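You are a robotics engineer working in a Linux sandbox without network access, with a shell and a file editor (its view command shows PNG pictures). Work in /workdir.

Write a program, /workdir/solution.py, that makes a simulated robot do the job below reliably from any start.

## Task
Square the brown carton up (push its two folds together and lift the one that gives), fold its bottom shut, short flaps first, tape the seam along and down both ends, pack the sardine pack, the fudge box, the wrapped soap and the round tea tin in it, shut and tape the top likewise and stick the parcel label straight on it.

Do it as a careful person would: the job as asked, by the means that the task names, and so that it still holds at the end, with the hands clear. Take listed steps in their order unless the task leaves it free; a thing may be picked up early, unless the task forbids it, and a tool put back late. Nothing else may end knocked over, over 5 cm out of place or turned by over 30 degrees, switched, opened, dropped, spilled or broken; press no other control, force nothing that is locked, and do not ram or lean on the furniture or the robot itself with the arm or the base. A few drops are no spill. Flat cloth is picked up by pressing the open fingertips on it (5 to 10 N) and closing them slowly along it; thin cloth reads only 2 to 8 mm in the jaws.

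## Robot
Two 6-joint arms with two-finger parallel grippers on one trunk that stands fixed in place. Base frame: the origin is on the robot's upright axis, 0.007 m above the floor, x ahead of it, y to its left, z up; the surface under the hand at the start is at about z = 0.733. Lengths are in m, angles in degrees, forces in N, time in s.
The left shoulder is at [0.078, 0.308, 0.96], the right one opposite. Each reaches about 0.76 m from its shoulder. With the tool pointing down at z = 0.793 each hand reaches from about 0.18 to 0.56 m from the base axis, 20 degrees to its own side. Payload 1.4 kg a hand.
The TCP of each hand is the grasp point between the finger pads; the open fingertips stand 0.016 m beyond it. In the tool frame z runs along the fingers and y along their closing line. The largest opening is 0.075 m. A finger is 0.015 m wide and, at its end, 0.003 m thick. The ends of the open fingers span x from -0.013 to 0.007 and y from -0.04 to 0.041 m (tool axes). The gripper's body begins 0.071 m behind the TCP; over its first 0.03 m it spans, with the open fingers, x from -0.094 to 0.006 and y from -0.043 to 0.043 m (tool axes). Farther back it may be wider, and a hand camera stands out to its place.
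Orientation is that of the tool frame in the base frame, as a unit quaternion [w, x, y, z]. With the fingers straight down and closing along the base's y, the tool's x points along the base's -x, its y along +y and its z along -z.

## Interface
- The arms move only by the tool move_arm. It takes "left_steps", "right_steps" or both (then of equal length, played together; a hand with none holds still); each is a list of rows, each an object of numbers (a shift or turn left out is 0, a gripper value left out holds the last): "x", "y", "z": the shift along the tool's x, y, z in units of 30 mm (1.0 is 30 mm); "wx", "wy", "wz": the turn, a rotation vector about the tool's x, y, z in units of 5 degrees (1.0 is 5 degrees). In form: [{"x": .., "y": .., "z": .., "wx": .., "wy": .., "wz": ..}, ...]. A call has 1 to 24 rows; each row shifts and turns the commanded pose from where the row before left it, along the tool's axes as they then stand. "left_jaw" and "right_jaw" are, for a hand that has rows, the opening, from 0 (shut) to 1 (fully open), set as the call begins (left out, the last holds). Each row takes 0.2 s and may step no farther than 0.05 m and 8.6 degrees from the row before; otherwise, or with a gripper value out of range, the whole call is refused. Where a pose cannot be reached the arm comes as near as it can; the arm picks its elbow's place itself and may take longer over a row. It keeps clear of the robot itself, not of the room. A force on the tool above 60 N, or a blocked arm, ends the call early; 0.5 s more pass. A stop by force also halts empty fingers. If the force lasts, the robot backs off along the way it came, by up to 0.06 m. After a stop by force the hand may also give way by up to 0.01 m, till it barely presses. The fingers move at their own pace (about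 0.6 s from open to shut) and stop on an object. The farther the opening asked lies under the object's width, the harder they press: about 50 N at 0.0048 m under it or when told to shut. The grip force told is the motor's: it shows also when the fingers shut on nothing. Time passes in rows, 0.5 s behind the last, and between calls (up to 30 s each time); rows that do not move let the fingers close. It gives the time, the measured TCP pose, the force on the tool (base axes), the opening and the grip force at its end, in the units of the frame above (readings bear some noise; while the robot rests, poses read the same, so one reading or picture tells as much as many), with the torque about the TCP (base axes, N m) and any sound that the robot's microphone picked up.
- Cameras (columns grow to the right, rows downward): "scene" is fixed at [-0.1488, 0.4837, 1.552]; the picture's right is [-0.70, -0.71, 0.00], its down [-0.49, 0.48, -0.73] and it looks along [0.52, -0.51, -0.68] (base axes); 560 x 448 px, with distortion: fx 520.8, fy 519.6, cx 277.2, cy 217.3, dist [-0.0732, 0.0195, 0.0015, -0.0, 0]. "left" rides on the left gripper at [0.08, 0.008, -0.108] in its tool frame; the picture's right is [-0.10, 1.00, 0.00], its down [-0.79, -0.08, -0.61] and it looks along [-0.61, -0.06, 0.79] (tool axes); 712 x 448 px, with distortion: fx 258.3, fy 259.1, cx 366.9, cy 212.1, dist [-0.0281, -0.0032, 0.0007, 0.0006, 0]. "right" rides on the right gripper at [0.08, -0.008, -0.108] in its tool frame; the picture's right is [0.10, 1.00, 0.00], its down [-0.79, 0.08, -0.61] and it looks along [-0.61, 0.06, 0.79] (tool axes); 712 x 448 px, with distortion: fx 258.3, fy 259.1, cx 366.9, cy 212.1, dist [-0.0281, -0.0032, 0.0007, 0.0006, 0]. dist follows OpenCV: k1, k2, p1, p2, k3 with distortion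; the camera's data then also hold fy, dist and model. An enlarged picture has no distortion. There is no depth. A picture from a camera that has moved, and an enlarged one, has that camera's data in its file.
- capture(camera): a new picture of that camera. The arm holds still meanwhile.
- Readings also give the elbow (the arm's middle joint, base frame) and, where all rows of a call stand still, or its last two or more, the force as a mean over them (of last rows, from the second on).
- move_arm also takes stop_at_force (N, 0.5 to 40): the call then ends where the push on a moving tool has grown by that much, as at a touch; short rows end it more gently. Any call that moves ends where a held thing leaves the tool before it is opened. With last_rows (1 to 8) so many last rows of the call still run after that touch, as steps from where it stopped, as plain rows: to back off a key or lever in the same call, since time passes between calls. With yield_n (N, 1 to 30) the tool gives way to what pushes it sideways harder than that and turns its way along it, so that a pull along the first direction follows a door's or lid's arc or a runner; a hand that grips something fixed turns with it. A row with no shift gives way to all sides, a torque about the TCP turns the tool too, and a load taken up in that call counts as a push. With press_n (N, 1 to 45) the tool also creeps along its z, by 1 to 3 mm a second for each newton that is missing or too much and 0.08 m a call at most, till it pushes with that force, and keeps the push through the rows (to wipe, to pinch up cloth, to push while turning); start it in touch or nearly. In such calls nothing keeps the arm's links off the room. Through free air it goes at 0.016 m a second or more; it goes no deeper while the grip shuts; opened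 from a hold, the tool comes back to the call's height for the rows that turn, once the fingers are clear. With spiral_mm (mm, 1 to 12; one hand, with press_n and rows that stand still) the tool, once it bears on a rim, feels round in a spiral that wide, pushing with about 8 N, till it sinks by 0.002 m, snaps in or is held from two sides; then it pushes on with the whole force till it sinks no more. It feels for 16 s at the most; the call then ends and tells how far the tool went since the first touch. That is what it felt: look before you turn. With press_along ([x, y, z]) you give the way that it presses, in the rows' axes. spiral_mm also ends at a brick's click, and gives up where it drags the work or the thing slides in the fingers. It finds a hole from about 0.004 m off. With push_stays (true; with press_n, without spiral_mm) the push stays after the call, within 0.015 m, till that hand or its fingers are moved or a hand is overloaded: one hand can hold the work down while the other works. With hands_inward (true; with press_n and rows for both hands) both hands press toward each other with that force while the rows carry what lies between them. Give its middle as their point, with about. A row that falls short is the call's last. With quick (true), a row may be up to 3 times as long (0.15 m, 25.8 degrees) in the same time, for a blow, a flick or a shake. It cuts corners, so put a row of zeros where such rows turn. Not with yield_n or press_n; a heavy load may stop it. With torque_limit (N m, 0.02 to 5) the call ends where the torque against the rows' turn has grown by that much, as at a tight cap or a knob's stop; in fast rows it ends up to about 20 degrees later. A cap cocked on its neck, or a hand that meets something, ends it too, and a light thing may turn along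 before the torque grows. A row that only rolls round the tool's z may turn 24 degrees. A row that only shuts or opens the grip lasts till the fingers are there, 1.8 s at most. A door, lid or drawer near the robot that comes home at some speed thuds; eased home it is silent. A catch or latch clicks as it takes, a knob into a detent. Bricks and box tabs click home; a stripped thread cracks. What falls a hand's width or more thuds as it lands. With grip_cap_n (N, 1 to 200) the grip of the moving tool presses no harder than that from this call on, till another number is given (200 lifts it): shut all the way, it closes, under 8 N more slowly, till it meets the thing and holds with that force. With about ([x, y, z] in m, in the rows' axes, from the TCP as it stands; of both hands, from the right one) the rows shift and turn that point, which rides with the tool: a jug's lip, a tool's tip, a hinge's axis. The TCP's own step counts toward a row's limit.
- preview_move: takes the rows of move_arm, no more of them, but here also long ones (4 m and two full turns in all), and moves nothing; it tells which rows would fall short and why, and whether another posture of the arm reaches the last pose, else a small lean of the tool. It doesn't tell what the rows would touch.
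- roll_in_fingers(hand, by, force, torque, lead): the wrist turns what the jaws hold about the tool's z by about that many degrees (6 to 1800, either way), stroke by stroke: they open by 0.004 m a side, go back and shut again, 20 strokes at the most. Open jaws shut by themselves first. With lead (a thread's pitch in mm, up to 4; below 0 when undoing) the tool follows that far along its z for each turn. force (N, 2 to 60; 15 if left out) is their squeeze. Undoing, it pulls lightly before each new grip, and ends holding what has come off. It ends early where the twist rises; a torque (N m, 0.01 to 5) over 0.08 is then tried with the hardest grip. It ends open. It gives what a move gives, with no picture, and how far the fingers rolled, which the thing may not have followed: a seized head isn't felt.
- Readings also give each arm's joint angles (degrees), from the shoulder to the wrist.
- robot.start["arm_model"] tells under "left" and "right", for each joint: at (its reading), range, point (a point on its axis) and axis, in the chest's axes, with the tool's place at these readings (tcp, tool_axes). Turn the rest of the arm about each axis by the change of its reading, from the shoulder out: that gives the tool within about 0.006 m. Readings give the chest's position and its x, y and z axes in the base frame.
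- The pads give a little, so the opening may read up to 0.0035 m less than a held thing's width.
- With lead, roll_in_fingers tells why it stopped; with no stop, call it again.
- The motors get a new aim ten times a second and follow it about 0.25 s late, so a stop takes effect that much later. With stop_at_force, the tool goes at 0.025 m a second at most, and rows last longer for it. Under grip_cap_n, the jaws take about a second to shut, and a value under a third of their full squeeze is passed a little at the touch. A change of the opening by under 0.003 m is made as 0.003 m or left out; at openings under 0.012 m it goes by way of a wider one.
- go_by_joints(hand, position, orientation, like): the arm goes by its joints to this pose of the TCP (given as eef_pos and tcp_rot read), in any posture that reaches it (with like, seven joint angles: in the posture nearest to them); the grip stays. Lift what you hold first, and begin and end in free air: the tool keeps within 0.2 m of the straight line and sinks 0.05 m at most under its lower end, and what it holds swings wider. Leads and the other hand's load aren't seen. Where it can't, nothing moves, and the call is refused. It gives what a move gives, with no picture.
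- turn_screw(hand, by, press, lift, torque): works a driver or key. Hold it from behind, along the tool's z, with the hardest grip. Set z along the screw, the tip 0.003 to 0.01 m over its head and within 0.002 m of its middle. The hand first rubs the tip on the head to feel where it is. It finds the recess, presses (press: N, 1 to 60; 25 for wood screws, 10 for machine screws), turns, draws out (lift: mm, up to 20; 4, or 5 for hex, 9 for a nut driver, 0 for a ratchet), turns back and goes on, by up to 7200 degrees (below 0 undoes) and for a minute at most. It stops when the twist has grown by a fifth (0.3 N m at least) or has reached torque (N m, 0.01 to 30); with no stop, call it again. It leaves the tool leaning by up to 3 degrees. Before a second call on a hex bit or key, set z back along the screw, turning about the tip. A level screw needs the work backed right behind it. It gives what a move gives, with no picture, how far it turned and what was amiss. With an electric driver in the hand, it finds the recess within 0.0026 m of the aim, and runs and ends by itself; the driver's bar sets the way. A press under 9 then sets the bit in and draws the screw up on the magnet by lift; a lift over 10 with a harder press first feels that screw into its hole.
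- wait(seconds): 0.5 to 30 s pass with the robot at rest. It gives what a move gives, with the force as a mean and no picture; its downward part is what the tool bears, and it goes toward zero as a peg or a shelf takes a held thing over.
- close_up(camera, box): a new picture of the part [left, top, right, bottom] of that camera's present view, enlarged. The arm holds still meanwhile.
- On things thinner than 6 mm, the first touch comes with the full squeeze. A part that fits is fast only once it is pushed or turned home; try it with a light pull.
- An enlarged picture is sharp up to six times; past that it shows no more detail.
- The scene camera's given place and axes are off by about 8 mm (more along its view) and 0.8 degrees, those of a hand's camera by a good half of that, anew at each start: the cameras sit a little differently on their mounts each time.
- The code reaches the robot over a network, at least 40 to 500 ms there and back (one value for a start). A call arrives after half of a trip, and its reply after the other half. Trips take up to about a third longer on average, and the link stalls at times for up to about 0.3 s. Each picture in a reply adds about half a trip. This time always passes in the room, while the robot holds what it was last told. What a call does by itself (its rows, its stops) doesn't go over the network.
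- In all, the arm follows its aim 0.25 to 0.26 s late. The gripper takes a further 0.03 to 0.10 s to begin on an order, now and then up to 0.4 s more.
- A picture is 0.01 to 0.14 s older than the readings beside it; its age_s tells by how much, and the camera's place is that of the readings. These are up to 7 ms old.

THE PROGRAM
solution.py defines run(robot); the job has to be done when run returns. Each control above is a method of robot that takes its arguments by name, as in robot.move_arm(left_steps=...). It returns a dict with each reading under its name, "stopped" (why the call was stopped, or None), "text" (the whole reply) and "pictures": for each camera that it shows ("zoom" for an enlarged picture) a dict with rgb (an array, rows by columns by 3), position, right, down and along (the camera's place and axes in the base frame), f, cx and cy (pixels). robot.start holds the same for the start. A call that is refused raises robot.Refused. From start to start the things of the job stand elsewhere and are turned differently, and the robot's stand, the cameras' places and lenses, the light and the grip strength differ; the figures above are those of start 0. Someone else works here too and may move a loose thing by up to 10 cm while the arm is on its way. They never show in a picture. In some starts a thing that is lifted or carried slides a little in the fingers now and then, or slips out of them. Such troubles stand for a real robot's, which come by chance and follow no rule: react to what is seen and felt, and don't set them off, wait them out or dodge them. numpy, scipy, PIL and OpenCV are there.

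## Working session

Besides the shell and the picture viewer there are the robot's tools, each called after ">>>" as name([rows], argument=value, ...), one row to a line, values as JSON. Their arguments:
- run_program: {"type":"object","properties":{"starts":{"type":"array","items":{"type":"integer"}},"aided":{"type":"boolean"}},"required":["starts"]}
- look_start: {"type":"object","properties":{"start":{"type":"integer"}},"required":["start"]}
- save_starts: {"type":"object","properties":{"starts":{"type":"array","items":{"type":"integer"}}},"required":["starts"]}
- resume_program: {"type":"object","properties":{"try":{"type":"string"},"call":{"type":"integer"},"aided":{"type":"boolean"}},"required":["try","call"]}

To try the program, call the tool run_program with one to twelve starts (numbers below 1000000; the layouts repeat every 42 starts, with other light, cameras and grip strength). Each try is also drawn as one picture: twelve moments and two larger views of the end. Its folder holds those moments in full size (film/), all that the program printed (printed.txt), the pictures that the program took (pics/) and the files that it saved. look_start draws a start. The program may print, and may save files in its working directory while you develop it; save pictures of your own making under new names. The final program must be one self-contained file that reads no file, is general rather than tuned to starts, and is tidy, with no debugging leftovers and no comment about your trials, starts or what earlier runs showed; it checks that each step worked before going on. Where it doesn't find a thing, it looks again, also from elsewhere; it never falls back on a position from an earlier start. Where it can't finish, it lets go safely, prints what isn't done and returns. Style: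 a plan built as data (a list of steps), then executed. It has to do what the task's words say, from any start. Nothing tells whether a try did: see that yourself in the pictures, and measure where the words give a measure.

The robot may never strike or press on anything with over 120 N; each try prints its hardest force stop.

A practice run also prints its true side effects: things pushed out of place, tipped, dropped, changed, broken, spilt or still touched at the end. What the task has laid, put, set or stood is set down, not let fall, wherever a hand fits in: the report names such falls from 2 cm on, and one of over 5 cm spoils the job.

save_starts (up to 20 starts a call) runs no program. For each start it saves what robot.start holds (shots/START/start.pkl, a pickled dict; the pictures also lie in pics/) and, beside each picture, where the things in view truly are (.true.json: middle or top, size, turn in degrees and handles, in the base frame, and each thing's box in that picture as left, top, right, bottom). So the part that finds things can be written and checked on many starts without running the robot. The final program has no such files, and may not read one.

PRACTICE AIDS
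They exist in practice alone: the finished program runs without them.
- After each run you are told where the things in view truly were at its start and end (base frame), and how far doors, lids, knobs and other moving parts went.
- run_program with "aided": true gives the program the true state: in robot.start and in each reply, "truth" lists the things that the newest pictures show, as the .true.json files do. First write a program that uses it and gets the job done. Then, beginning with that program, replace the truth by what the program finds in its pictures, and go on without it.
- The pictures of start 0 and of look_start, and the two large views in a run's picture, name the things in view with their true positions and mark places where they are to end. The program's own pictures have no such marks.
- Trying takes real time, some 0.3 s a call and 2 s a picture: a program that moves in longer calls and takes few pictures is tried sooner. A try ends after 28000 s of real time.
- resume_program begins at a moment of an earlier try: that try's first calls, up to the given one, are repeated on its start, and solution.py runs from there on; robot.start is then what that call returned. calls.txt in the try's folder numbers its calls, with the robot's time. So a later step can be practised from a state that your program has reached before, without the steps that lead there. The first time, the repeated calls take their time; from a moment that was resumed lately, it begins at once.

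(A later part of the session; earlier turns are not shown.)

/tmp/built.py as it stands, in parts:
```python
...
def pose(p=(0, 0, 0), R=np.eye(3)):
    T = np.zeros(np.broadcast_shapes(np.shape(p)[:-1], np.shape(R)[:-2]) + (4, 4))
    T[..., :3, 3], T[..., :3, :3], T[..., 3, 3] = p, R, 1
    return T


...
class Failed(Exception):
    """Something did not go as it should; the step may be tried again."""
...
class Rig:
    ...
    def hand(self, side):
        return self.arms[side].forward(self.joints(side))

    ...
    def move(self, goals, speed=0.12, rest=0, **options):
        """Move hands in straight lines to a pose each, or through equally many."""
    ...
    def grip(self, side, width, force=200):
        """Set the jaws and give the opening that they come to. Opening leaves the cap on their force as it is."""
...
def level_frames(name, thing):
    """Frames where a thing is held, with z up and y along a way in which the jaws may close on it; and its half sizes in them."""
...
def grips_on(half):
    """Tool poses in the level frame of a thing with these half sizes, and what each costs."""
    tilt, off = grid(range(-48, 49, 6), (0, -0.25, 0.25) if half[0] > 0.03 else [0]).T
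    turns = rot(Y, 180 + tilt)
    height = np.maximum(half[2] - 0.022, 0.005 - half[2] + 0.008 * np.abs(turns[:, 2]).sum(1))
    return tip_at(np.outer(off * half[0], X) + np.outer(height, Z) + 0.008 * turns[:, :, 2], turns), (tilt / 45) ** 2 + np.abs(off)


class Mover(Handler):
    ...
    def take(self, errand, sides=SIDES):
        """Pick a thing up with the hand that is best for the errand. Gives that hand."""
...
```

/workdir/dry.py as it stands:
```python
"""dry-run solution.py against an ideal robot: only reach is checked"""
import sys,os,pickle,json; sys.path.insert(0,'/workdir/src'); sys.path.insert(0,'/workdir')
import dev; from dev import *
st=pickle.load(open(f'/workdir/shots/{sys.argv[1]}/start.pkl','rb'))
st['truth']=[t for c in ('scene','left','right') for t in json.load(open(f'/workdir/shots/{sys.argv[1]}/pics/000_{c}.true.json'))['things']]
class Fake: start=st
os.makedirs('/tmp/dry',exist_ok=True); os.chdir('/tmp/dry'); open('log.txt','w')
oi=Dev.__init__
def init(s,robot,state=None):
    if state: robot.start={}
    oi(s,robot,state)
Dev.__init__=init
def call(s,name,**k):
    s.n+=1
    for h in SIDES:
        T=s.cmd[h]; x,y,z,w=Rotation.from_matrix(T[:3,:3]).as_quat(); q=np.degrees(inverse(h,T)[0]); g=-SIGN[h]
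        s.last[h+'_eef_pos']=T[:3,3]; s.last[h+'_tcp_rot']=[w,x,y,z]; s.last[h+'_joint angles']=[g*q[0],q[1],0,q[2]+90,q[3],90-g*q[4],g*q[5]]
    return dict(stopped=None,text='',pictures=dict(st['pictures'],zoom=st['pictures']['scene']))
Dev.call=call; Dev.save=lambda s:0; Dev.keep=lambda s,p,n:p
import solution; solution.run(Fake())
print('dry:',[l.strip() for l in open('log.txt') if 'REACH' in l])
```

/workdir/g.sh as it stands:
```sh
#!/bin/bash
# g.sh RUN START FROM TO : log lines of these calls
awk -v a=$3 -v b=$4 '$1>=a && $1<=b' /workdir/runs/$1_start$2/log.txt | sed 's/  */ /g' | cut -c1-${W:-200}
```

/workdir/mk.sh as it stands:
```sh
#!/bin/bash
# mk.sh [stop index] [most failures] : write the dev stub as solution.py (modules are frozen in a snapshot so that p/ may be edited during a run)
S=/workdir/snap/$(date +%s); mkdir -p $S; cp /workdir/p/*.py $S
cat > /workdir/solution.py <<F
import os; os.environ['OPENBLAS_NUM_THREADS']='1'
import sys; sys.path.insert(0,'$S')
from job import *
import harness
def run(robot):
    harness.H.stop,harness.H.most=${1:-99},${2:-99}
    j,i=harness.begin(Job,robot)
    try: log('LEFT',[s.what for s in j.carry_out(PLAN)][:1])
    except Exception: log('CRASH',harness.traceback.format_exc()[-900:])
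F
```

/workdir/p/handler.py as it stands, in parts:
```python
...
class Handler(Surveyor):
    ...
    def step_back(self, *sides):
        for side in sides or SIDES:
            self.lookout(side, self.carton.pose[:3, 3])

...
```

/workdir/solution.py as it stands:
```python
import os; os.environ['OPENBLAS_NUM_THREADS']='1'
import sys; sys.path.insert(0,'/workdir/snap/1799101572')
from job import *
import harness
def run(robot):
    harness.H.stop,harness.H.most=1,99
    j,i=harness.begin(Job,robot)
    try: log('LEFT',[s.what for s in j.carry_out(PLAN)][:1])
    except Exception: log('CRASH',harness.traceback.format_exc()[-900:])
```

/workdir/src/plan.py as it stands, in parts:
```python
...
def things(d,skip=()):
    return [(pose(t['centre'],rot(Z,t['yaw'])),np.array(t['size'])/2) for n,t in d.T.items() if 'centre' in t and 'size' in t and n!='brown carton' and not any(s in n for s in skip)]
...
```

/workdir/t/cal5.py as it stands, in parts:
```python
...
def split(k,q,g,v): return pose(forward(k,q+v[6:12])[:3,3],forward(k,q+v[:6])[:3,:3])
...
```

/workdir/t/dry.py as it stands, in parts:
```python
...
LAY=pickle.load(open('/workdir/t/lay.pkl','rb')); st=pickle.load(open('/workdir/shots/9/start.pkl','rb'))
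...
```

View /workdir/v/a.png

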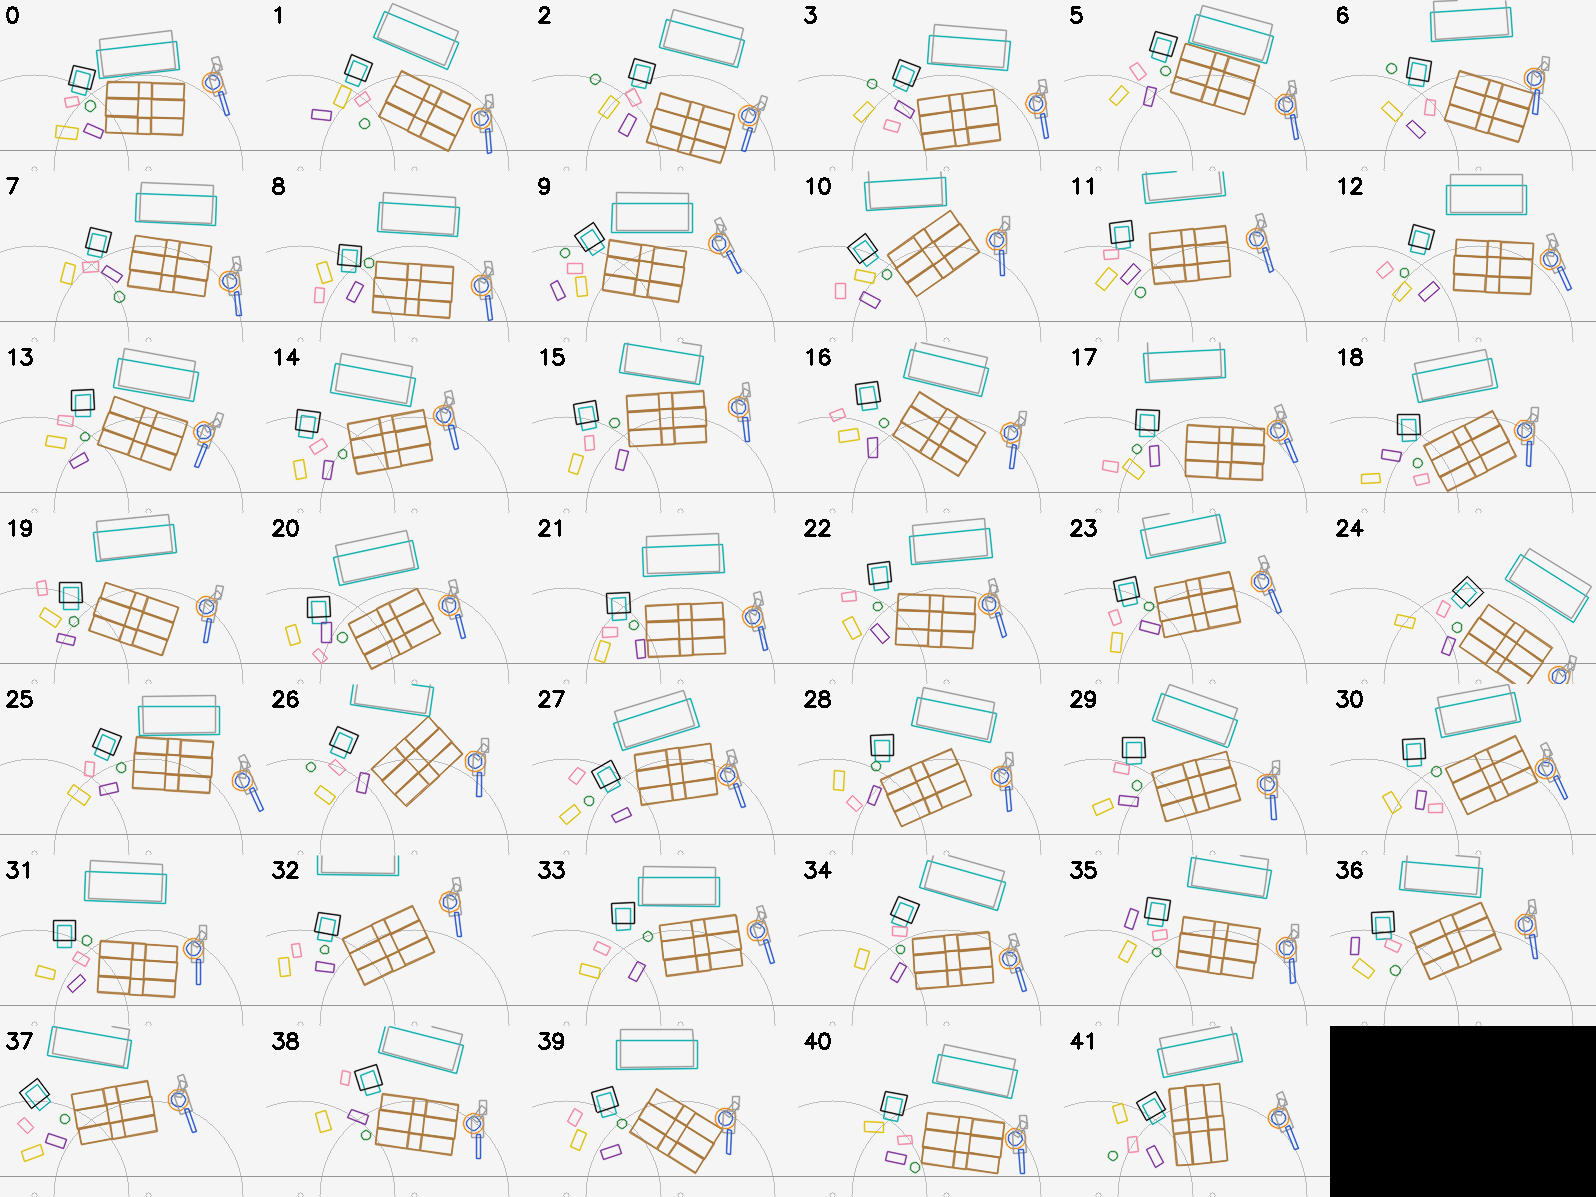

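```bash
cd /workdir; W=170 ./g.sh 108 23 1160 1195; sed -n '/^117[0-9] /p;/^118[0-5] /p' runs/108_start23/read.txt | sed -E 's/ l \[.*\] w [0-9.-]+ [0-9-]+ r/ r/'; echo; W=170 ./g.sh 108 30 752 778;  sed -n '/^76[0-9] /p;/^77[0-4] /p' runs/108_start30/read.txt | sed -E 's/ l \[.*\] w [0-9.-]+ [0-9-]+ r/ r/'; grep -h "gripped fudge" runs/108_start*/log.txt | awk '{printf "%s/%s:%s ", $5,$6,$7}'
```

```text
1160 down 16 [0 -1 -5] [0 0 0]
1161 down 0 [3 1 -1] [0 -0 -0]
1166 seen fudge box 0.92/0.93 111 [300 -26 19] 45 ERR [3 1 2] -0.2 [-0.03]
1169 pick fudge box ((r 1.6))
1176 seen fudge box 0.88/0.92 111 [299 -27 19] 45 ERR [2 0 2] -0.2 [-0.03]
1181 gripped fudge box 50 50 4.3
1182 HEARD (crack)
1182 lifted 43 16.5
1185 held fudge box 0.764 131 [12 -2 20] [-0 0 -0] (ERR [4 -1 3])
1191 held fudge box 0.728 83 [1 -1 2] [0 -1 -0] (ERR [3 -1 2])
1194 seen carton 0.80/0.80 385 [410 -201 51] yaw 118 roll 0 pitch 0 c 89 top [1 -0 -1 2] bot [90 90 90 90] ERR [-1 -0 1] -0.6 [-1 0 -0 -1 0 0 -0 0 -0]
1194 put fudge box ((right 3.77 margin 19 lack [0 0 1] q [20 11 -2 66 27 -99])) [420 -124 779]
1170 r [285 -389 977] q [-63 9 129 81 36 81] F [1 2 2] w 60.7 0
1171 r [285 -389 977] q [-63 9 129 81 36 81] F [2 2 1] w 60.7 0
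1172 r [351 -353 993] q [-17 -11 114 50 82 18] F [5 -2 3] w 74.6 0
1173 r [285 -41 834] q [49 14 124 20 91 7] F [0 -1 5] w 74.6 0
1174 r [286 -40 834] q [49 15 124 20 91 6] F [-1 -2 3] w 74.6 0
1177 r [289 -36 798] q [49 21 125 13 91 6] F [0 1 3] w 74.6 0
1178 r [294 -32 799] q [49 21 125 11 91 6] F [0 1 3] w 74.6 0
1179 r [292 -32 764] q [49 27 126 4 91 7] F [0 1 4] w 74.6 0
1180 r [295 -33 765] q [49 27 127 4 92 7] F [3 4 0] w 50.4 4
1181 r [294 -32 765] q [49 27 127 4 91 7] F [3 3 0] w 50.4 4
1182 r [319 -4 831] q [48 24 110 24 90 6] F [-2 0 -5] w 43.4 16

754 seen sardine pack 0.88/0.88 85 [463 -235 22] 119 ERR [3 -0 -0] -1 [-0.04]
754 STEP 12 pack | sim 1202 wall 1614 cpu 153
760 seen carton 0.73/0.77 433 [405 -212 50] yaw 121 roll 0 pitch 0 c 90 top [0 -0 -2 1] bot [90 90 90 90] ERR [3 -2 -5] -0.3 [-0 0 -0 -2 -0 0 -0 0 -0]
763 pack fudge box 0.177
763 pick fudge box ((r 0.2))
767 seen fudge box 0.92/0.92 121 [330 22 15] 179 ERR [3 0 -6] -0.7 [-0.02]
771 HEARD (crack)
772 gripped fudge box 43 47 7.6
773 lifted 43 7.6
776 held fudge box 0.768 124 [0 -0 0] [0 -1 -0] (ERR [5 0 -3])
764 r [323 10 819] q [53 34 98 38 110 52] F [0 -1 3] w 70.8 0
765 r [324 9 817] q [53 34 98 38 110 52] F [0 -1 2] w 70.8 0
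768 r [332 10 786] q [52 39 98 33 110 51] F [-1 0 4] w 70.8 0
769 r [333 10 753] q [52 43 100 27 110 51] F [0 1 3] w 70.6 0
770 r [334 12 752] q [52 43 100 27 110 52] F [-3 -4 4] w 46.2 20
771 r [334 12 753] q [52 43 99 27 110 51] F [-5 -5 2] w 43.3 8
772 r [334 12 753] q [52 43 100 27 110 51] F [-1 0 4] w 43.3 8
773 r [330 6 810] q [52 36 96 39 110 51] F [-1 0 -6] w 43.3 8
50/49:5.9 50/49:6.5 44/44:6.1 44/44:5.4 44/44:5.7 50/50:6.5 50/50:7.5 50/50:4.3 43/45:6.4 45/45:7.9 46/46:7.3 49/48:7.5 49/48:7.4 45/44:9.2 44/45:7.3 47/47:7.3 47/46:5 43/47:7.6 
```

```bash
cd /workdir; cat p/rig.py; sed -n '769,773p' runs/108_start30/calls.txt | cut -c1-300
```

```text
from models import *

# ---------------------------------------------------------------- driving the robot

CAMERAS = SIDES + ("scene",)
OPEN, GENTLY = 0.075, 0.025

# The whole trim holds that of each arm, and then the scene camera's nudge.
ARM_SPREAD = np.repeat([0.009, 0.04, 0.0045, 0.007, 0.0025, 0.007], 3)
TRIM_SPREAD = np.r_[ARM_SPREAD, ARM_SPREAD, 0.008, 0.008, 0.014, [0.014] * 3]
TRIM_OF = {"left": slice(0, 18), "right": slice(18, 36), "scene": slice(36, 42)}

# What a hand carries, in the tool frame: balls that cover it, its weight and where that acts, and the point that it works with;
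# then its name, the thing itself, and the tool's pose in its level frame.
Load = namedtuple("Load", "balls weight middle point name thing grip", defaults=(np.zeros((0, 4)), 0.0, TIP, TIP, None, None, None))
Shot = namedtuple("Shot", "camera picture joints openings")


class Failed(Exception):
    """Something did not go as it should; the step may be tried again."""


def trimmed_eye(shot, trim):
    own = trim[..., TRIM_OF[shot.camera]]
    if shot.camera == "scene":
        return pose(shot.picture["position"], axes(shot.picture["along"], shot.picture["right"])) @ nudge(own)
    arm = Arm(shot.camera, own)
    return arm.forward(shot.joints[shot.camera] + arm.offsets) @ arm.mount


def trim_effect(shot, trim):
    """How each value of the trim nudges the shot's camera."""
    return offset(trimmed_eye(shot, trim), trimmed_eye(shot, trim + 1e-4 * np.eye(len(trim)))).T / 1e-4


class Rig:
    """The robot with true poses in and out: it makes up for joint offsets, friction and softness."""

    def __init__(self, robot):
        self.robot, self.reply, self.sounds, self.wariness = robot, robot.start, "", 0.0
        self.scene = robot.start["pictures"]["scene"]
        self.set_trim(0 * TRIM_SPREAD, np.diag(TRIM_SPREAD ** 2))
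        self.greys = {camera: [] for camera in CAMERAS}
        self.load = {side: Load() for side in SIDES}
        self.friction = {side: FRICTION for side in SIDES}
        self.sent, self.aim, self.drag, self.bias, self.push = {}, {}, {}, {}, {}
        self.restart(*SIDES)

    def set_trim(self, trim, doubt):
        self.trim, self.trim_doubt = trim, doubt
        self.arms = {side: Arm(side, trim[TRIM_OF[side]]) for side in SIDES}

    def restart(self, *sides):
        """Take the measured poses as the commanded ones, as the robot does after a stop."""
        for side in sides:
            self.sent[side], self.aim[side] = self.reading(side), self.joints(side)
            self.drag[side], self.bias[side], self.push[side] = np.zeros(6), np.zeros(6), np.zeros(3)

    def regain(self, side):
        """Command a hand to where it is, since its command isn't known after a row that fell short."""
        here = self.reply
        self.restart(side)
        self.call("go_by_joints", hand=side, position=here[side + "_eef_pos"], orientation=here[side + "_tcp_rot"], like=here[side + "_joint angles"])

    def call(self, control, **arguments):
        try:
            reply = getattr(self.robot, control)(**arguments)
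        except self.robot.Refused as refusal:
            raise Failed(f"{control} was refused: {refusal}") from refusal
        peek("call", self, control, reply)  #D
        if "left_eef_pos" in reply:
            self.reply = reply
        self.sounds += " ".join(line for line in reply["text"].split("\n") if "heard" in line)
        return reply

    def reading(self, side):
        return pose(self.reply[side + "_eef_pos"], Rotation.from_quat(np.roll(self.reply[side + "_tcp_rot"], -1)).as_matrix())

    def joints(self, side):
        return AS_READ[side].inverse(self.reading(side))[0] + self.arms[side].offsets

    def hand(self, side):
        return self.arms[side].forward(self.joints(side))

    def point(self, side):
        """Where the fingertips, or the working point of what they hold, are."""
        return apply(self.hand(side), self.load[side].point)

    def lag(self, side):
        """From the working point to where it should be."""
        return apply(self.arms[side].forward(self.aim[side]), self.load[side].point) - self.point(side)

    def opening(self, side):
        return self.reply[side + "_grip_width"]

    def has_lost(self, side, before):
        """Whether the jaws, which stood at this opening before, may have lost something that they are meant to hold."""
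        meant = 0.0005 < self.opening(side) < 0.015 or self.load[side].name or self.load[side].weight
        return bool(meant) and self.opening(side) < max(0.012, before - 0.002)

    def give(self, side, q, force):
        """How far the joints yield under the hand's load and this push."""
        load = self.load[side]
        torque = np.einsum("...ij,...i", self.arms[side].jacobian(q, load.point), force) + load.weight * self.arms[side].jacobian(q, load.middle)[..., 2, :]
        return torque / STIFFNESS

    def rubbing(self, side, q):
        """How far friction holds the joints back, going the way they last went."""
        return self.drag[side] * self.friction[side] * [1, 1 + 0.8 * max(math.sin(q[1]), -0.3), 1, 1, 1, 1]

    def effort(self, side):
        """The force that the working point exerts, as the joints' yielding shows it."""
        q = self.joints(side)
        strain = AS_READ[side].inverse(self.sent[side])[0] + self.arms[side].offsets - q - self.give(side, q, np.zeros(3)) - self.rubbing(side, q)
        return np.linalg.lstsq(self.arms[side].jacobian(q, self.load[side].point).T / (STIFFNESS * FRICTION)[:, None], strain / FRICTION, rcond=None)[0]

    def leads(self, side, path, forces):
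        """By how much the command must run ahead of each joint vector, against friction and softness."""
        at, drags = self.joints(side), []
        for q in path + 0.2 * (self.give(side, path, forces) - self.give(side, path, self.push[side])):
            moving = 1 - np.exp(-((q - at) / 0.004) ** 2)
            self.drag[side] = self.drag[side] + moving * (np.sign(q - at) - self.drag[side])
            at = at + moving * (q - at)
            drags.append(self.rubbing(side, q))
        return np.array(drags) + self.bias[side] - self.arms[side].offsets + self.give(side, path, forces)

    def learn_friction(self, side):
        """After a move through free air: joints that fell short have more friction than was thought."""
        short = np.clip((self.aim[side] - self.joints(side)) * self.drag[side] ** 3, -0.015, 0.015)
        self.friction[side] = np.clip(self.friction[side] + 0.2 * short, 0.3 * FRICTION, 2.5 * FRICTION)

    def play(self, paths, push=None, jaws=None, **options):
        """Take the arms through joint vectors, one a row, while their pushes change to the given ones."""
        commands = {}
        for side, path in paths.items():
            forces = np.linspace(self.push[side], (push or {}).get(side, np.zeros(3)), len(path) + 1)[1:]
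            wanted = admissible(side, path + self.leads(side, path, forces), max(self.opening(side), (jaws or {}).get(side, 0)))
            commands[side] = np.vstack([AS_READ[side].inverse(self.sent[side])[0], wanted])
            self.aim[side], self.push[side] = path[-1], forces[-1]
        steps = [gap(P[:-1], P[1:]) for side, Q in commands.items() for P in [AS_READ[side].forward(Q)]]
        parts = np.max([np.maximum(far / 0.046, turned / 8) for far, turned in steps], 0).astype(int) + 1
        poses = {side: AS_READ[side].forward(np.concatenate([np.linspace(a, b, n + 1)[1:] for a, b, n in zip(Q, Q[1:], parts)]))
                 for side, Q in commands.items()}
        options.update({side + "_jaw": float(np.clip(width / OPEN, 0, 1)) for side, width in (jaws or {}).items()})
        for first in range(0, parts.sum(), 24):
            for side, P in poses.items():
                P = np.array([self.sent[side], *P[first:first + 24]])
                rows = offset(P[:-1], P[1:]) / np.repeat([0.03, math.radians(5)], 3)
                options[side + "_steps"] = [dict(zip(("x", "y", "z", "wx", "wy", "wz"), row)) for row in rows.tolist()]
            openings, reply = {side: self.opening(side) for side in SIDES}, self.call("move_arm", **options)
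            self.sent.update({side: P[first:first + 24][-1] for side, P in poses.items()})
            log("     strain", {k: (mm(gap(self.sent[k], self.reading(k))[0]), round(gap(self.sent[k], self.reading(k))[1])) for k in poses}, parts.sum()) if max(gap(self.sent[k], self.reading(k))[0] for k in poses) > 0.1 else None  #D
            if any(f"{side} hand): the held thing left" in (reply["stopped"] or "") and not self.has_lost(side, openings[side]) for side in SIDES):
                done = sum(np.linalg.norm(path - self.joints(side), axis=1) for side, path in paths.items()).argmin()
                self.sent = {side: self.reading(side) for side in SIDES}
                return self.play({side: paths.get(side, np.array([self.aim[side]] * len(parts)))[done:] for side in SIDES}, self.push)
            if reply["stopped"]:
                self.restart(*SIDES)
                raise Failed(reply["stopped"])
            if "out of reach" in reply["text"]:
                self.wariness += 0.008
                self.restart(*paths)
                for side in paths:
                    self.regain(side)
                raise Failed("a pose was out of reach")
        for side in paths:
            if np.linalg.norm(self.lag(side)) > 0.055:
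                log("   lag", mm(self.lag(side)), self.effort(side).round())  #D
                raise Failed(f"the {side} hand was held up")

    def move(self, goals, speed=0.12, rest=0, **options):
        """Move hands in straight lines to a pose each, or through equally many."""
        ways = {side: np.array([self.arms[side].forward(self.aim[side]), *np.reshape(goal, (-1, 4, 4))]) for side, goal in goals.items()}
        steps = [gap(P[:-1], P[1:]) for P in ways.values()]
        parts = np.max([np.maximum(far, turned / 250) / (0.2 * speed) for far, turned in steps], 0).astype(int) + 1
        paths = {}
        for side, P in ways.items():
            poses = np.concatenate([blend(A, B, np.linspace(0, 1, n + 1)[1:]) for A, B, n in zip(P, P[1:], parts)] + [P[-1:]] * rest)
            paths[side], margin = self.arms[side].inverse(poses)
            if margin.min() < -8:
                raise Failed(f"the {side} arm cannot go that way")
        self.play(paths, **options)

    def creep(self, goals, within=0.003, tries=3, most=12.0, loose=None, **options):
        """Move, then make up for what the hands lack, but not along the loose ways or beyond a force. True if they got there."""
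        for left in range(tries)[::-1]:
            self.move(goals, **options)
            goals, lacks = {side: self.arms[side].forward(self.aim[side]) for side in goals}, {}
            for side, goal in goals.items():
                ways = np.reshape((loose or {}).get(side, []), (-1, 3))
                goal = pose(-ways.T @ ways @ self.lag(side)) @ goal
                far, turned = gap(goal @ pose(self.load[side].point), self.hand(side) @ pose(self.load[side].point))
                if max(far, 0.0012 * turned) > within:
                    lacks[side] = np.clip(self.arms[side].inverse(goal)[0] - self.joints(side), -0.15, 0.15)
            if not lacks:
                return True
            for side, lack in lacks.items() if left else ():
                strain = np.linalg.norm(self.effort(side) - self.push[side]) / most
                kept = np.median([0 * lack, self.bias[side], self.bias[side] + lack], 0)
                self.bias[side] = np.where(lack * self.drag[side] > 0, self.bias[side] + lack, kept) / max(1, strain)
        return False

    def ease(self, *sides, **push):
        """Let hands stay where they are, with no strain left in the arms but the pushes given."""
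        self.bias.update({side: np.zeros(6) for side in sides})
        self.play({side: np.array([self.joints(side)] * 3) for side in sides}, push)

    def lift_off(self, side):
        """Take fingertips off what they press on: backwards, as they may have dug in, and up."""
        self.ease(side)
        self.move({side: pose(np.outer([0.004, 0.03], Z)) @ self.hand(side) @ pose(-0.02 * Z)}, 0.05)

    def grip(self, side, width, force=200):
        """Set the jaws and give the opening that they come to. Opening leaves the cap on their force as it is."""
        cap = {} if width else {"grip_cap_n": force}
        for _ in range(1 if force > 50 else 8):
            before = self.opening(side)
            self.play({side: np.array([self.aim[side]] * (4 if force > 50 else 10))}, self.push, {side: width}, **cap)
            if abs(self.opening(side) - before) < 0.001:
                break
        return self.opening(side)

    def wait(self, seconds):
        self.call("wait", seconds=seconds)

    def snapshot(self, camera, picture):
        return Shot(camera, picture, {side: self.joints(side) - self.arms[side].offsets for side in SIDES}, {side: self.opening(side) for side in SIDES})

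    def shoot(self, camera, around=None):
        """A new picture; the scene camera's is enlarged to the points given."""
        if around is not None and camera == "scene":
            size = np.array(self.scene["rgb"].shape[1::-1])
            local = apply(inv(trimmed_eye(self.snapshot(camera, self.scene), self.trim)), around)
            pixels = local[:, :2] / local[:, 2:] * self.scene["f"] + [self.scene["cx"], self.scene["cy"]]
            half = size * np.clip((0.5 * np.ptp(pixels, axis=0) + 25) / size, 0.1, 0.5).max()
            middle = np.clip((pixels.min(0) + pixels.max(0)) / 2, half, size - half)
            box = np.r_[middle - half, middle + half].astype(int).tolist()
            return self.snapshot(camera, self.call("close_up", camera=camera, box=box)["pictures"]["zoom"])
        return self.snapshot(camera, self.call("capture", camera=camera)["pictures"][camera])

    def view(self, shot):
        effect, camera = trim_effect(shot, self.trim), shot.camera
        play = np.repeat([0.0004, 0.0004] if camera == "scene" else np.multiply([0.0015, 0.005], 1 + np.linalg.norm(self.push[camera]) / 3), 3)
        lumps = [lump for side in SIDES for lump in self.arms[side].lumps(shot.joints[side] + self.arms[side].offsets, shot.openings[side], side == camera)]
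        return View(shot.picture, trimmed_eye(shot, self.trim), np.linalg.cholesky(effect @ self.trim_doubt @ effect.T + np.diag(play ** 2)),
                    lumps, np.median(self.greys[camera], 0) if self.greys[camera] else None)
769 1219.4 s move_arm
770 1222.2 s move_arm
771 1225.0 s move_arm
772 1227.8 s move_arm
773 1229.8 s move_arm
```

```bash
cd /workdir; cat > t/fg.py <<'E'
import glob,re,sys
for d in sorted(glob.glob(f'/workdir/runs/{sys.argv[1]}_start*')):
    R={int(l.split()[0]):re.findall(r'w ([0-9.-]+) ([0-9-]+)',l) for l in open(d+'/read.txt')}
    for l in open(d+'/log.txt'):
        if 'gripped '+sys.argv[2] in l:
            n=int(l.split()[0]); w=float(l.split()[-3]); s=min((0,1),key=lambda s:abs(float(R[n][s][0])-w))
            print(d[-2:],n,'lr'[s],l.split()[-2],' '.join(('*' if k==n else '')+'%s/%s'%R[k][s] for k in range(n-3,n+14) if k in R))
E
python3 t/fg.py 108 fudge; python3 t/fg.py 108 wrapped | head -12
```

```text
20 739 r 49 74.9/0 74.9/0 49.8/5 *49.8/6 49.8/6 49.8/6 49.8/6 49.8/6 49.8/6 49.8/6 49.8/6 49.8/6 60.8/0 60.8/0
20 768 r 49 73.0/0 73.0/0 49.8/7 *49.8/6 49.8/7 49.8/7 49.8/8 49.8/6
21 66 l 44 68.0/0 68.0/0 44.0/6 *44.0/6 44.0/6 44.0/6 44.0/6 44.0/6 44.0/6 44.0/6 44.0/6 55.1/0 55.1/0
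21 861 r 44 68.0/0 68.0/0 44.0/6 *44.0/5 44.0/6 44.0/6 44.0/6 44.0/6 44.0/6 44.0/6 44.0/5 55.1/0 55.1/0
21 886 r 44 68.0/0 68.0/0 44.0/6 *44.0/6 44.0/6 44.0/6 44.0/6 44.0/6 44.0/6
23 126 l 50 73.2/0 73.2/0 49.7/7 *49.7/6 49.7/7 49.7/7 49.7/7 49.7/7 49.7/7 49.7/7 49.7/7 60.7/0 60.7/0
23 1152 r 50 74.9/0 74.9/0 49.7/8 *49.7/8 49.7/8 49.7/8 49.7/7 49.7/8 49.7/8 49.7/7 49.7/8 60.7/0 60.7/0
23 1181 r 50 74.6/0 74.6/0 50.4/4 *50.4/4 43.4/16 42.7/7 42.7/7 42.7/7
23 1254 r 45 69.8/0 69.8/0 43.0/6 *43.0/6 43.0/6 43.0/6 43.0/6 43.0/6
24 58 r 45 69.1/0 69.1/0 45.4/8 *45.4/8 45.4/8 45.4/8 45.4/7 45.4/8 45.4/8 45.4/8 45.4/7 56.2/0 56.2/0
25 58 l 46 70.0/0 70.0/0 46.4/7 *46.4/7 46.4/7 46.4/7 46.4/7 46.4/7 46.4/7 46.4/8 46.4/7 57.4/0 57.4/0
26 59 r 48 72.0/0 72.0/0 49.2/8 *49.2/8 49.2/7 49.2/7 49.2/7 49.2/7 49.2/7 49.2/7 49.2/7 49.2/7 60.2/0 60.2/0
26 876 r 48 74.6/0 74.6/0 49.2/8 *49.2/7 49.2/8 49.2/8 49.2/8 49.2/8
27 78 l 44 68.0/0 68.0/0 44.6/10 *44.6/9 44.6/9 44.6/9 44.6/9 44.6/10 44.6/10 44.6/9 44.6/9 55.4/0 55.4/0
28 699 r 45 68.6/0 68.6/0 43.7/8 *43.7/7 43.7/8 43.7/7 43.7/8 43.7/7
29 816 r 47 71.1/0 71.1/0 47.3/7 *47.3/7 47.3/7 47.3/8 47.3/6 47.3/7
30 58 l 46 71.0/0 71.0/0 47.0/6 *47.0/5 47.0/6 47.0/5 47.0/5 47.0/5 47.0/5 47.0/5 47.0/6 58.0/0 58.0/0
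30 772 r 47 70.6/0 46.2/20 43.3/8 *43.3/8 43.3/8 43.3/8 43.3/7 43.3/7
20 817 l 45 69.2/0 69.2/0 44.8/12 *44.8/12 44.8/12 44.8/12 44.8/12 44.8/12 44.8/12 44.8/12 44.8/12 44.8/12 44.8/12 55.9/0
20 849 r 44 68.8/0 68.8/0 44.8/8 *44.8/9 44.8/8 44.8/9 44.8/9 44.8/8
21 938 r 50 75.1/0 75.1/0 53.7/16 *53.7/15 53.7/15 53.7/15 53.7/15 53.7/15 53.7/15 53.7/15 53.7/14 52.9/11 65.1/0 65.1/0
21 966 r 50 74.0/0 74.0/0 51.3/13 *51.3/13 51.3/13 51.3/13 51.3/13 51.3/13
23 1305 r 47 71.0/0 71.0/0 47.5/8 *47.5/8 47.5/7 47.5/8 47.5/7 47.5/8
24 85 r 48 72.4/0 72.4/0 49.7/8 *49.3/12 49.3/12 49.3/12 49.3/12 49.3/12 49.3/12 49.3/12 49.3/12 49.3/12 60.5/0 60.5/0
25 83 l 48 72.4/0 72.4/0 49.0/11 *49.0/11 49.0/11 49.0/10 49.0/10 49.0/10 49.0/10 49.0/11 49.0/11 59.9/0 59.9/0
26 924 r 48 74.9/0 74.9/0 49.9/11 *49.9/10 49.9/10 49.9/11 49.9/10 49.9/10
28 749 r 47 71.1/0 71.1/0 46.9/12 *46.9/12 46.9/12 46.9/12 46.9/12 46.9/11
29 82 l 49 73.7/0 73.7/0 49.3/11 *49.3/11 49.3/11 49.3/11 49.3/11 49.3/11 49.3/11 49.3/11 49.3/11 49.3/11 49.3/12 49.3/11
29 866 r 49 71.9/0 71.9/0 49.3/15 *49.3/15 49.3/14 49.3/14 49.3/14 49.3/15
30 84 l 45 69.1/0 69.1/0 45.8/11 *45.8/11 45.8/11 45.8/11 45.8/11 45.8/11 45.8/11 45.8/11 45.8/11 56.7/0 56.7/0
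```

```bash
cd /workdir; ./mk.sh 1; cat >> solution.py <<'E'
    for name in ("fudge box","wrapped soap","tea tin","sardine pack"):
        def probe(side,width,force=200):
            del j.grip
            w=2*level_frames(name,j.things[name])[1][1]; out=[]
            for d in np.r_[np.arange(-.002,.0031,.0005),.004,.005,.007]:
                j.grip(side,w-d+.005); j.sounds=''
                o=j.grip(side,w-d); out.append('%.1f>%.1f/%.1f%s'%(1000*(w-d),1000*o,j.reply[side+'_gripper_force'],'!'*('crack' in j.sounds)))
                if 'crack' in j.sounds: break
            log('PROBE',name,side,' '.join(out))
            j.grip(side,w+.02); j.move({side:pose(.08*Z)@j.hand(side)},.06); j.step_back()
            raise Failed('done')
        j.grip=probe
        try: j.take(Errand(name,*grips_on(level_frames(name,j.things[name])[1])))
        except Failed as e: log(e)
E
```

```text
(no output)
```

>>> run_program(starts=[4,23,30], aided=true)

```text
start 4: the program ran to its end; ended at 341 s after 179 calls; force stops 0; side effects: gift sardines broken; gift fudge broken; picture: runs/110_start4/film.png
truly, at the start (base frame, m): brown carton middle [0.371, -0.158, 0.751], turned -95.0 degrees; sardine pack middle [0.264, 0.197, 0.763], turned -78.0 degrees; brown carton inside top [0.327, -0.154, 0.838], turned -95.0 degrees; fudge box middle [0.458, 0.225, 0.767], turned 163.0 degrees; wrapped soap middle [0.337, 0.0, 0.763], turned 1.0 degrees; round tea tin middle [0.233, 0.04, 0.77], turned -100.0 degrees; parcel label middle [0.519, 0.09, 0.825], turned -95.0 degrees; brown carton left bottom flap middle [0.285, -0.115, 0.758], turned to 0.0 degrees (shut 90.0, open 0.0); brown carton front bottom flap middle [0.278, -0.149, 0.751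], turned to 0.0 degrees (shut 90.0, open 0.0); brown carton left wall middle [0.374, -0.123, 0.758], turned to 2.0 degrees (shut 90.0, open 0.0); brown carton back bottom flap middle [0.262, -0.318, 0.761], turned to 0.0 degrees (shut 90.0, open 0.0); brown carton left top flap middle [0.464, -0.131, 0.758], turned to 0.0 degrees (shut 90.0, open 0.0); brown carton front top flap middle [0.464, -0.166, 0.751], turned to 0.0 degrees (shut 90.0, open 0.0); brown carton back wall middle [0.355, -0.327, 0.761], turned to 178.0 degrees (shut 90.0, open 0.0); brown carton right bottom flap middle [0.263, -0.354, 0.754], turned to -0.0 degrees (shut 90.0, open 0.0); brown carton right wall middle [0.352, -0.362, 0.754], turned to 2.0 degrees (shut 90.0, open 0.0)
truly, at the end (base frame, m): sardine pack middle [0.266, 0.198, 0.763], turned -77.0 degrees; brown carton inside top [0.327, -0.154, 0.838], turned -95.0 degrees; fudge box middle [0.463, 0.225, 0.767], turned 164.0 degrees; wrapped soap middle [0.337, 0.0, 0.763], turned 2.0 degrees; round tea tin middle [0.235, 0.039, 0.77], turned -100.0 degrees; parcel label middle [0.519, 0.09, 0.825], turned -95.0 degrees; brown carton back bottom flap middle [0.262, -0.318, 0.761], turned to 0.0 degrees (shut 90.0, open 0.0); brown carton right bottom flap middle [0.263, -0.354, 0.754], turned to -0.0 degrees (shut 90.0, open 0.0); brown carton back wall middle [0.355, -0.327, 0.761], turned to 178.0 degrees (shut 90.0, open 0.0); brown carton right wall middle [0.352, -0.362, 0.754], turned to 2.0 degrees (shut 90.0, open 0.0); label feeder middle [0.545, 0.087, 0.787], turned -95.0 degrees; brown carton front bottom flap middle [0.278, -0.149, 0.751], turned to 0.0 degrees (shut 90.0, open 0.0); brown carton left bottom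 flap middle [0.285, -0.115, 0.758], turned to 0.0 degrees (shut 90.0, open 0.0); brown carton back top flap middle [0.449, -0.336, 0.761], turned to 0.0 degrees (shut 90.0, open 0.0); brown carton right top flap middle [0.442, -0.37, 0.754], turned to -0.0 degrees (shut 90.0, open 0.0); brown carton left wall middle [0.374, -0.123, 0.758], turned to 2.0 degrees (shut 90.0, open 0.0)
truly, parts that move: brown carton left bottom flap turns from 90 (shut) to 0 (open) degrees: 0 at the start, 0 to 0 on the way, 0 at the end; brown carton front bottom flap turns from 90 (shut) to 0 (open) degrees: 0 at the start, 0 to 0 on the way, 0 at the end; brown carton left wall turns from 90 (shut) to 0 (open) degrees: 2 at the start, 2 to 2 on the way, 2 at the end; brown carton back bottom flap turns from 90 (shut) to 0 (open) degrees: 0 at the start, 0 to 0 on the way, 0 at the end; brown carton left top flap turns from 90 (shut) to 0 (open) degrees: 0 at the start, 0 to 0 on the way, 0 at the end; brown carton front top flap turns from 90 (shut) to 0 (open) degrees: 0 at the start, 0 to 0 on the way, 0 at the end; brown carton back wall turns from 90 (shut) to 0 (open) degrees: 178 at the start, 178 to 178 on the way, 178 at the end; brown carton right bottom flap turns from 90 (shut) to 0 (open) degrees: -0 at the start, -0 to -0 on the way, -0 at the end

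start 23: the program ran to its end; ended at 343 s after 212 calls; force stops 0; side effects: gift fudge broken; picture: runs/110_start23/film.png
truly, at the start (base frame, m): brown carton middle [0.451, -0.136, 0.744], turned -78.0 degrees; sardine pack middle [0.267, 0.203, 0.755], turned -6.0 degrees; brown carton inside top [0.407, -0.145, 0.831], turned -78.0 degrees; fudge box middle [0.345, 0.028, 0.761], turned -104.0 degrees; wrapped soap middle [0.395, 0.211, 0.755], turned -160.0 degrees; round tea tin middle [0.457, 0.034, 0.762], turned 175.0 degrees; parcel label middle [0.518, 0.145, 0.817], turned -78.0 degrees; brown carton left bottom flap middle [0.355, -0.12, 0.751], turned to 0.0 degrees (shut 90.0, open 0.0); brown carton front bottom flap middle [0.359, -0.156, 0.744], turned to 0.0 degrees (shut 90.0, open 0.0); brown carton left wall middle [0.443, -0.102, 0.751], turned to 2.0 degrees (shut 90.0, open 0.0); brown carton back bottom flap middle [0.395, -0.322, 0.754], turned to 0.0 degrees (shut 90.0, open 0.0); brown carton back wall middle [0.486, -0.302, 0.754], turned to 178.0 degrees (shut 90.0, open 0.0); brown carton right bottom flap middle [0.406, -0.355, 0.747], turned to -0.0 degrees (shut 90.0, open 0.0); brown carton left top flap middle [0.531, -0.083, 0.751], turned to 0.0 degrees (shut 90.0, open 0.0); brown carton front top flap middle [0.542, -0.116, 0.744], turned to 0.0 degrees (shut 90.0, open 0.0); label feeder middle [0.543, 0.15, 0.78], turned -78.0 degrees
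truly, at the end (base frame, m): sardine pack middle [0.27, 0.203, 0.755], turned -6.0 degrees; brown carton inside top [0.407, -0.145, 0.831], turned -78.0 degrees; fudge box middle [0.344, 0.028, 0.761], turned -104.0 degrees; wrapped soap middle [0.396, 0.21, 0.755], turned -160.0 degrees; round tea tin middle [0.455, 0.036, 0.762], turned 177.0 degrees; parcel label middle [0.518, 0.145, 0.817], turned -78.0 degrees; brown carton back bottom flap middle [0.395, -0.322, 0.754], turned to 0.0 degrees (shut 90.0, open 0.0); brown carton right bottom flap middle [0.406, -0.355, 0.747], turned to -0.0 degrees (shut 90.0, open 0.0); brown carton back wall middle [0.486, -0.302, 0.754], turned to 178.0 degrees (shut 90.0, open 0.0); brown carton right wall middle [0.494, -0.336, 0.747], turned to 2.0 degrees (shut 90.0, open 0.0); brown carton front bottom flap middle [0.359, -0.156, 0.744], turned to 0.0 degrees (shut 90.0, open 0.0); label feeder middle [0.543, 0.15, 0.78], turned -78.0 degrees; brown carton left bottom flap middle [0.355, -0.12, 0.751], turned to 0.0 degrees (shut 90.0, open 0.0); brown carton back top flap middle [0.578, -0.282, 0.754], turned to 0.0 degrees (shut 90.0, open 0.0); brown carton right top flap middle [0.582, -0.317, 0.747], turned to -0.0 degrees (shut 90.0, open 0.0); brown carton left wall middle [0.443, -0.102, 0.751], turned to 2.0 degrees (shut 90.0, open 0.0)
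truly, parts that move: brown carton left bottom flap turns from 90 (shut) to 0 (open) degrees: 0 at the start, 0 to 0 on the way, 0 at the end; brown carton front bottom flap turns from 90 (shut) to 0 (open) degrees: 0 at the start, 0 to 0 on the way, 0 at the end; brown carton left wall turns from 90 (shut) to 0 (open) degrees: 2 at the start, 2 to 2 on the way, 2 at the end; brown carton back bottom flap turns from 90 (shut) to 0 (open) degrees: 0 at the start, 0 to 0 on the way, 0 at the end; brown carton back wall turns from 90 (shut) to 0 (open) degrees: 178 at the start, 178 to 178 on the way, 178 at the end; brown carton right bottom flap turns from 90 (shut) to 0 (open) degrees: -0 at the start, -0 to -0 on the way, -0 at the end; brown carton left top flap turns from 90 (shut) to 0 (open) degrees: 0 at the start, 0 to 0 on the way, 0 at the end; brown carton front top flap turns from 90 (shut) to 0 (open) degrees: 0 at the start, 0 to 0 on the way, 0 at the end

start 30: the program ran to its end; ended at 349 s after 191 calls; force stops 0; side effects: gift sardines broken; gift fudge broken; picture: runs/110_start30/film.png
truly, at the start (base frame, m): brown carton middle [0.431, -0.29, 0.74], turned -65.0 degrees; sardine pack middle [0.324, 0.159, 0.751], turned -149.0 degrees; brown carton inside top [0.391, -0.309, 0.826], turned -65.0 degrees; fudge box middle [0.336, 0.007, 0.756], turned 173.0 degrees; wrapped soap middle [0.293, -0.071, 0.751], turned 92.0 degrees; round tea tin middle [0.487, -0.075, 0.759], turned -37.0 degrees; parcel label middle [0.573, 0.041, 0.813], turned -87.0 degrees; brown carton left bottom flap middle [0.335, -0.296, 0.747], turned to 0.0 degrees (shut 90.0, open 0.0); brown carton front bottom flap middle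 [0.346, -0.33, 0.74], turned to 0.0 degrees (shut 90.0, open 0.0); brown carton left wall middle [0.416, -0.258, 0.747], turned to 2.0 degrees (shut 90.0, open 0.0); brown carton back bottom flap middle [0.419, -0.483, 0.749], turned to 0.0 degrees (shut 90.0, open 0.0); brown carton left top flap middle [0.498, -0.22, 0.747], turned to 0.0 degrees (shut 90.0, open 0.0); brown carton front top flap middle [0.516, -0.25, 0.74], turned to 0.0 degrees (shut 90.0, open 0.0); brown carton back wall middle [0.504, -0.443, 0.749], turned to 178.0 degrees (shut 90.0, open 0.0); brown carton right bottom flap middle [0.437, -0.514, 0.743], turned to -0.0 degrees (shut 90.0, open 0.0); brown carton back top flap middle [0.589, -0.403, 0.749], turned to 0.0 degrees (shut 90.0, open 0.0)
truly, at the end (base frame, m): sardine pack middle [0.325, 0.157, 0.751], turned -150.0 degrees; brown carton inside top [0.391, -0.309, 0.826], turned -65.0 degrees; fudge box middle [0.336, 0.007, 0.756], turned 172.0 degrees; wrapped soap middle [0.273, -0.159, 0.751], turned 95.0 degrees; round tea tin middle [0.486, -0.08, 0.759], turned -38.0 degrees; parcel label middle [0.573, 0.041, 0.813], turned -87.0 degrees; brown carton front bottom flap middle [0.346, -0.33, 0.74], turned to 0.0 degrees (shut 90.0, open 0.0); brown carton left bottom flap middle [0.335, -0.296, 0.747], turned to 0.0 degrees (shut 90.0, open 0.0); brown carton back bottom flap middle [0.419, -0.483, 0.749], turned to 0.0 degrees (shut 90.0, open 0.0); brown carton right bottom flap middle [0.437, -0.514, 0.743], turned to -0.0 degrees (shut 90.0, open 0.0); label feeder middle [0.599, 0.042, 0.775], turned -87.0 degrees; brown carton left wall middle [0.416, -0.258, 0.747], turned to 2.0 degrees (shut 90.0, open 0.0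); brown carton back wall middle [0.504, -0.443, 0.749], turned to 178.0 degrees (shut 90.0, open 0.0); brown carton left top flap middle [0.498, -0.22, 0.747], turned to 0.0 degrees (shut 90.0, open 0.0); brown carton front top flap middle [0.516, -0.25, 0.74], turned to 0.0 degrees (shut 90.0, open 0.0); blue tape gun middle [0.475, -0.674, 0.767], turned 26.0 degrees
truly, parts that move: brown carton left bottom flap turns from 90 (shut) to 0 (open) degrees: 0 at the start, 0 to 0 on the way, 0 at the end; brown carton front bottom flap turns from 90 (shut) to 0 (open) degrees: 0 at the start, 0 to 0 on the way, 0 at the end; brown carton left wall turns from 90 (shut) to 0 (open) degrees: 2 at the start, 2 to 2 on the way, 2 at the end; brown carton back bottom flap turns from 90 (shut) to 0 (open) degrees: 0 at the start, 0 to 0 on the way, 0 at the end; brown carton left top flap turns from 90 (shut) to 0 (open) degrees: 0 at the start, 0 to 0 on the way, 0 at the end; brown carton front top flap turns from 90 (shut) to 0 (open) degrees: 0 at the start, 0 to 0 on the way, 0 at the end; brown carton back wall turns from 90 (shut) to 0 (open) degrees: 178 at the start, 178 to 178 on the way, 178 at the end; brown carton right bottom flap turns from 90 (shut) to 0 (open) degrees: -0 at the start, -0 to -0 on the way, -0 at the end
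```

```bash
cd /workdir; grep -h PROBE runs/110_start*/log.txt | cut -c1-260; cd t; python3 - <<'E'
from dry import *
from job import *
f=open(sorted(glob.glob('/workdir/runs/110_start4/ck*.pkl'))[0],'rb'); pickle.load(f); d=pickle.load(f)[0]; LAY[4]=(d['table'],d['things']); pickle.dump(LAY,open('lay.pkl','wb')); print(len(LAY))
E
```

```text
87 PROBE fudge box left 51.8>52.1/0.1 51.3>51.1/1.3 50.8>49.7/7.3 50.3>49.7/8.1 49.8>50.4/3.8 49.3>49.2/9.7 48.8>49.2/8.7 48.3>49.4/6.6 47.8>49.2/8.5 47.3>49.0/9.9 46.8>47.5/10.6 45.8>47.5/10.4 44.8>46.6/11.3 42.8>43.2/0.0!
127 PROBE wrapped soap left 48.3>48.0/0.2 47.8>48.2/0.6 47.3>47.5/1.5 46.8>47.5/4.1 46.3>47.3/11.3 45.8>47.3/11.2 45.3>47.3/16.9 44.8>47.3/21.6 44.3>47.3/22.4 43.8>47.3/29.1 43.3>47.0/33.0 42.3>47.0/41.3 41.3>47.0/53.2 39.3>47.0/53.9
167 PROBE tea tin left 48.3>48.0/0.0 47.8>48.0/0.3 47.3>47.5/1.9 46.8>47.3/5.0 46.3>47.3/5.0 45.8>47.0/15.8 45.3>47.0/16.0 44.8>47.0/17.4 44.3>46.8/21.2 43.8>46.8/26.8 43.3>46.8/31.9 42.3>46.8/32.5 41.3>46.6/51.2 39.3>46.6/52.8
208 PROBE sardine pack left 55.5>55.7/0.0 55.0>54.7/0.3 54.5>54.7/0.1 54.0>54.2/3.7 53.5>54.2/5.8 53.0>54.0/7.9 52.5>54.0/10.4 52.0>53.8/15.6 51.5>53.5/19.3 51.0>53.3/20.7 50.5>53.3/25.7 49.5>53.0/32.6 48.5>51.6/25.7 46.5>50.2/29.8
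83 PROBE fudge box left 48.1>48.1/0.1 47.6>46.4/7.7 47.1>46.4/8.9 46.6>47.3/4.1 46.1>47.0/4.8 45.6>46.0/4.0 45.1>45.8/3.9 44.6>45.6/4.6 44.1>45.1/8.5 43.6>44.9/10.2 43.1>44.9/10.8 42.1>43.9/13.4 41.1>43.5/14.2 39.1>40.9/11.6!
128 PROBE wrapped soap right 47.0>47.0/0.1 46.5>46.0/0.9 46.0>46.0/0.1 45.5>45.8/4.2 45.0>45.8/4.7 44.5>45.8/11.4 44.0>45.8/11.2 43.5>45.6/16.3 43.0>45.6/16.1 42.5>45.6/21.7 42.0>45.6/27.9 41.0>45.6/31.2 40.0>45.4/33.7 38.0>45.4/53.1
168 PROBE tea tin right 50.9>51.2/0.0 50.4>50.4/0.1 49.9>50.4/0.0 49.4>50.0/3.1 48.9>49.8/5.2 48.4>49.8/11.6 47.9>49.8/10.9 47.4>49.6/16.0 46.9>49.6/16.6 46.4>49.6/21.9 45.9>49.3/26.1 44.9>49.1/34.7 43.9>49.1/33.3 41.9>49.1/53.1
187 PROBE sardine pack left 57.1>57.5/3.9 56.6>57.3/4.6 56.1>56.3/0.1!
61 PROBE fudge box left 47.9>48.0/0.0 47.4>47.1/1.3 46.9>45.3/6.1 46.4>46.5/0.0!
103 PROBE wrapped soap left 51.0>52.1/7.3 50.5>52.1/12.2 50.0>52.1/18.1 49.5>52.1/23.8 49.0>51.8/28.8 48.5>51.8/29.2 48.0>51.5/35.2 47.5>51.5/34.8 47.0>51.5/45.7 46.5>51.2/56.4 46.0>51.2/56.3 45.0>51.2/56.9 44.0>51.2/57.8 42.0>51.2/58.6
142 PROBE tea tin left 50.7>50.8/3.6 50.2>50.8/5.7 49.7>50.8/7.4 49.2>50.5/11.1 48.7>50.5/17.1 48.2>50.2/22.2 47.7>50.2/22.7 47.2>50.2/34.3 46.7>50.2/35.6 46.2>50.2/35.7 45.7>50.2/56.1 44.7>50.2/57.0 43.7>50.2/58.6 41.7>50.2/60.4
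175 PROBE sardine pack left 54.7>55.2/5.1 54.2>54.9/5.1 53.7>53.3/0.1 53.2>53.3/0.1 52.7>52.4/0.7 52.2>52.4/0.5 51.7>51.8/3.4 51.2>51.8/5.3 50.7>50.2/0.1!
42
```

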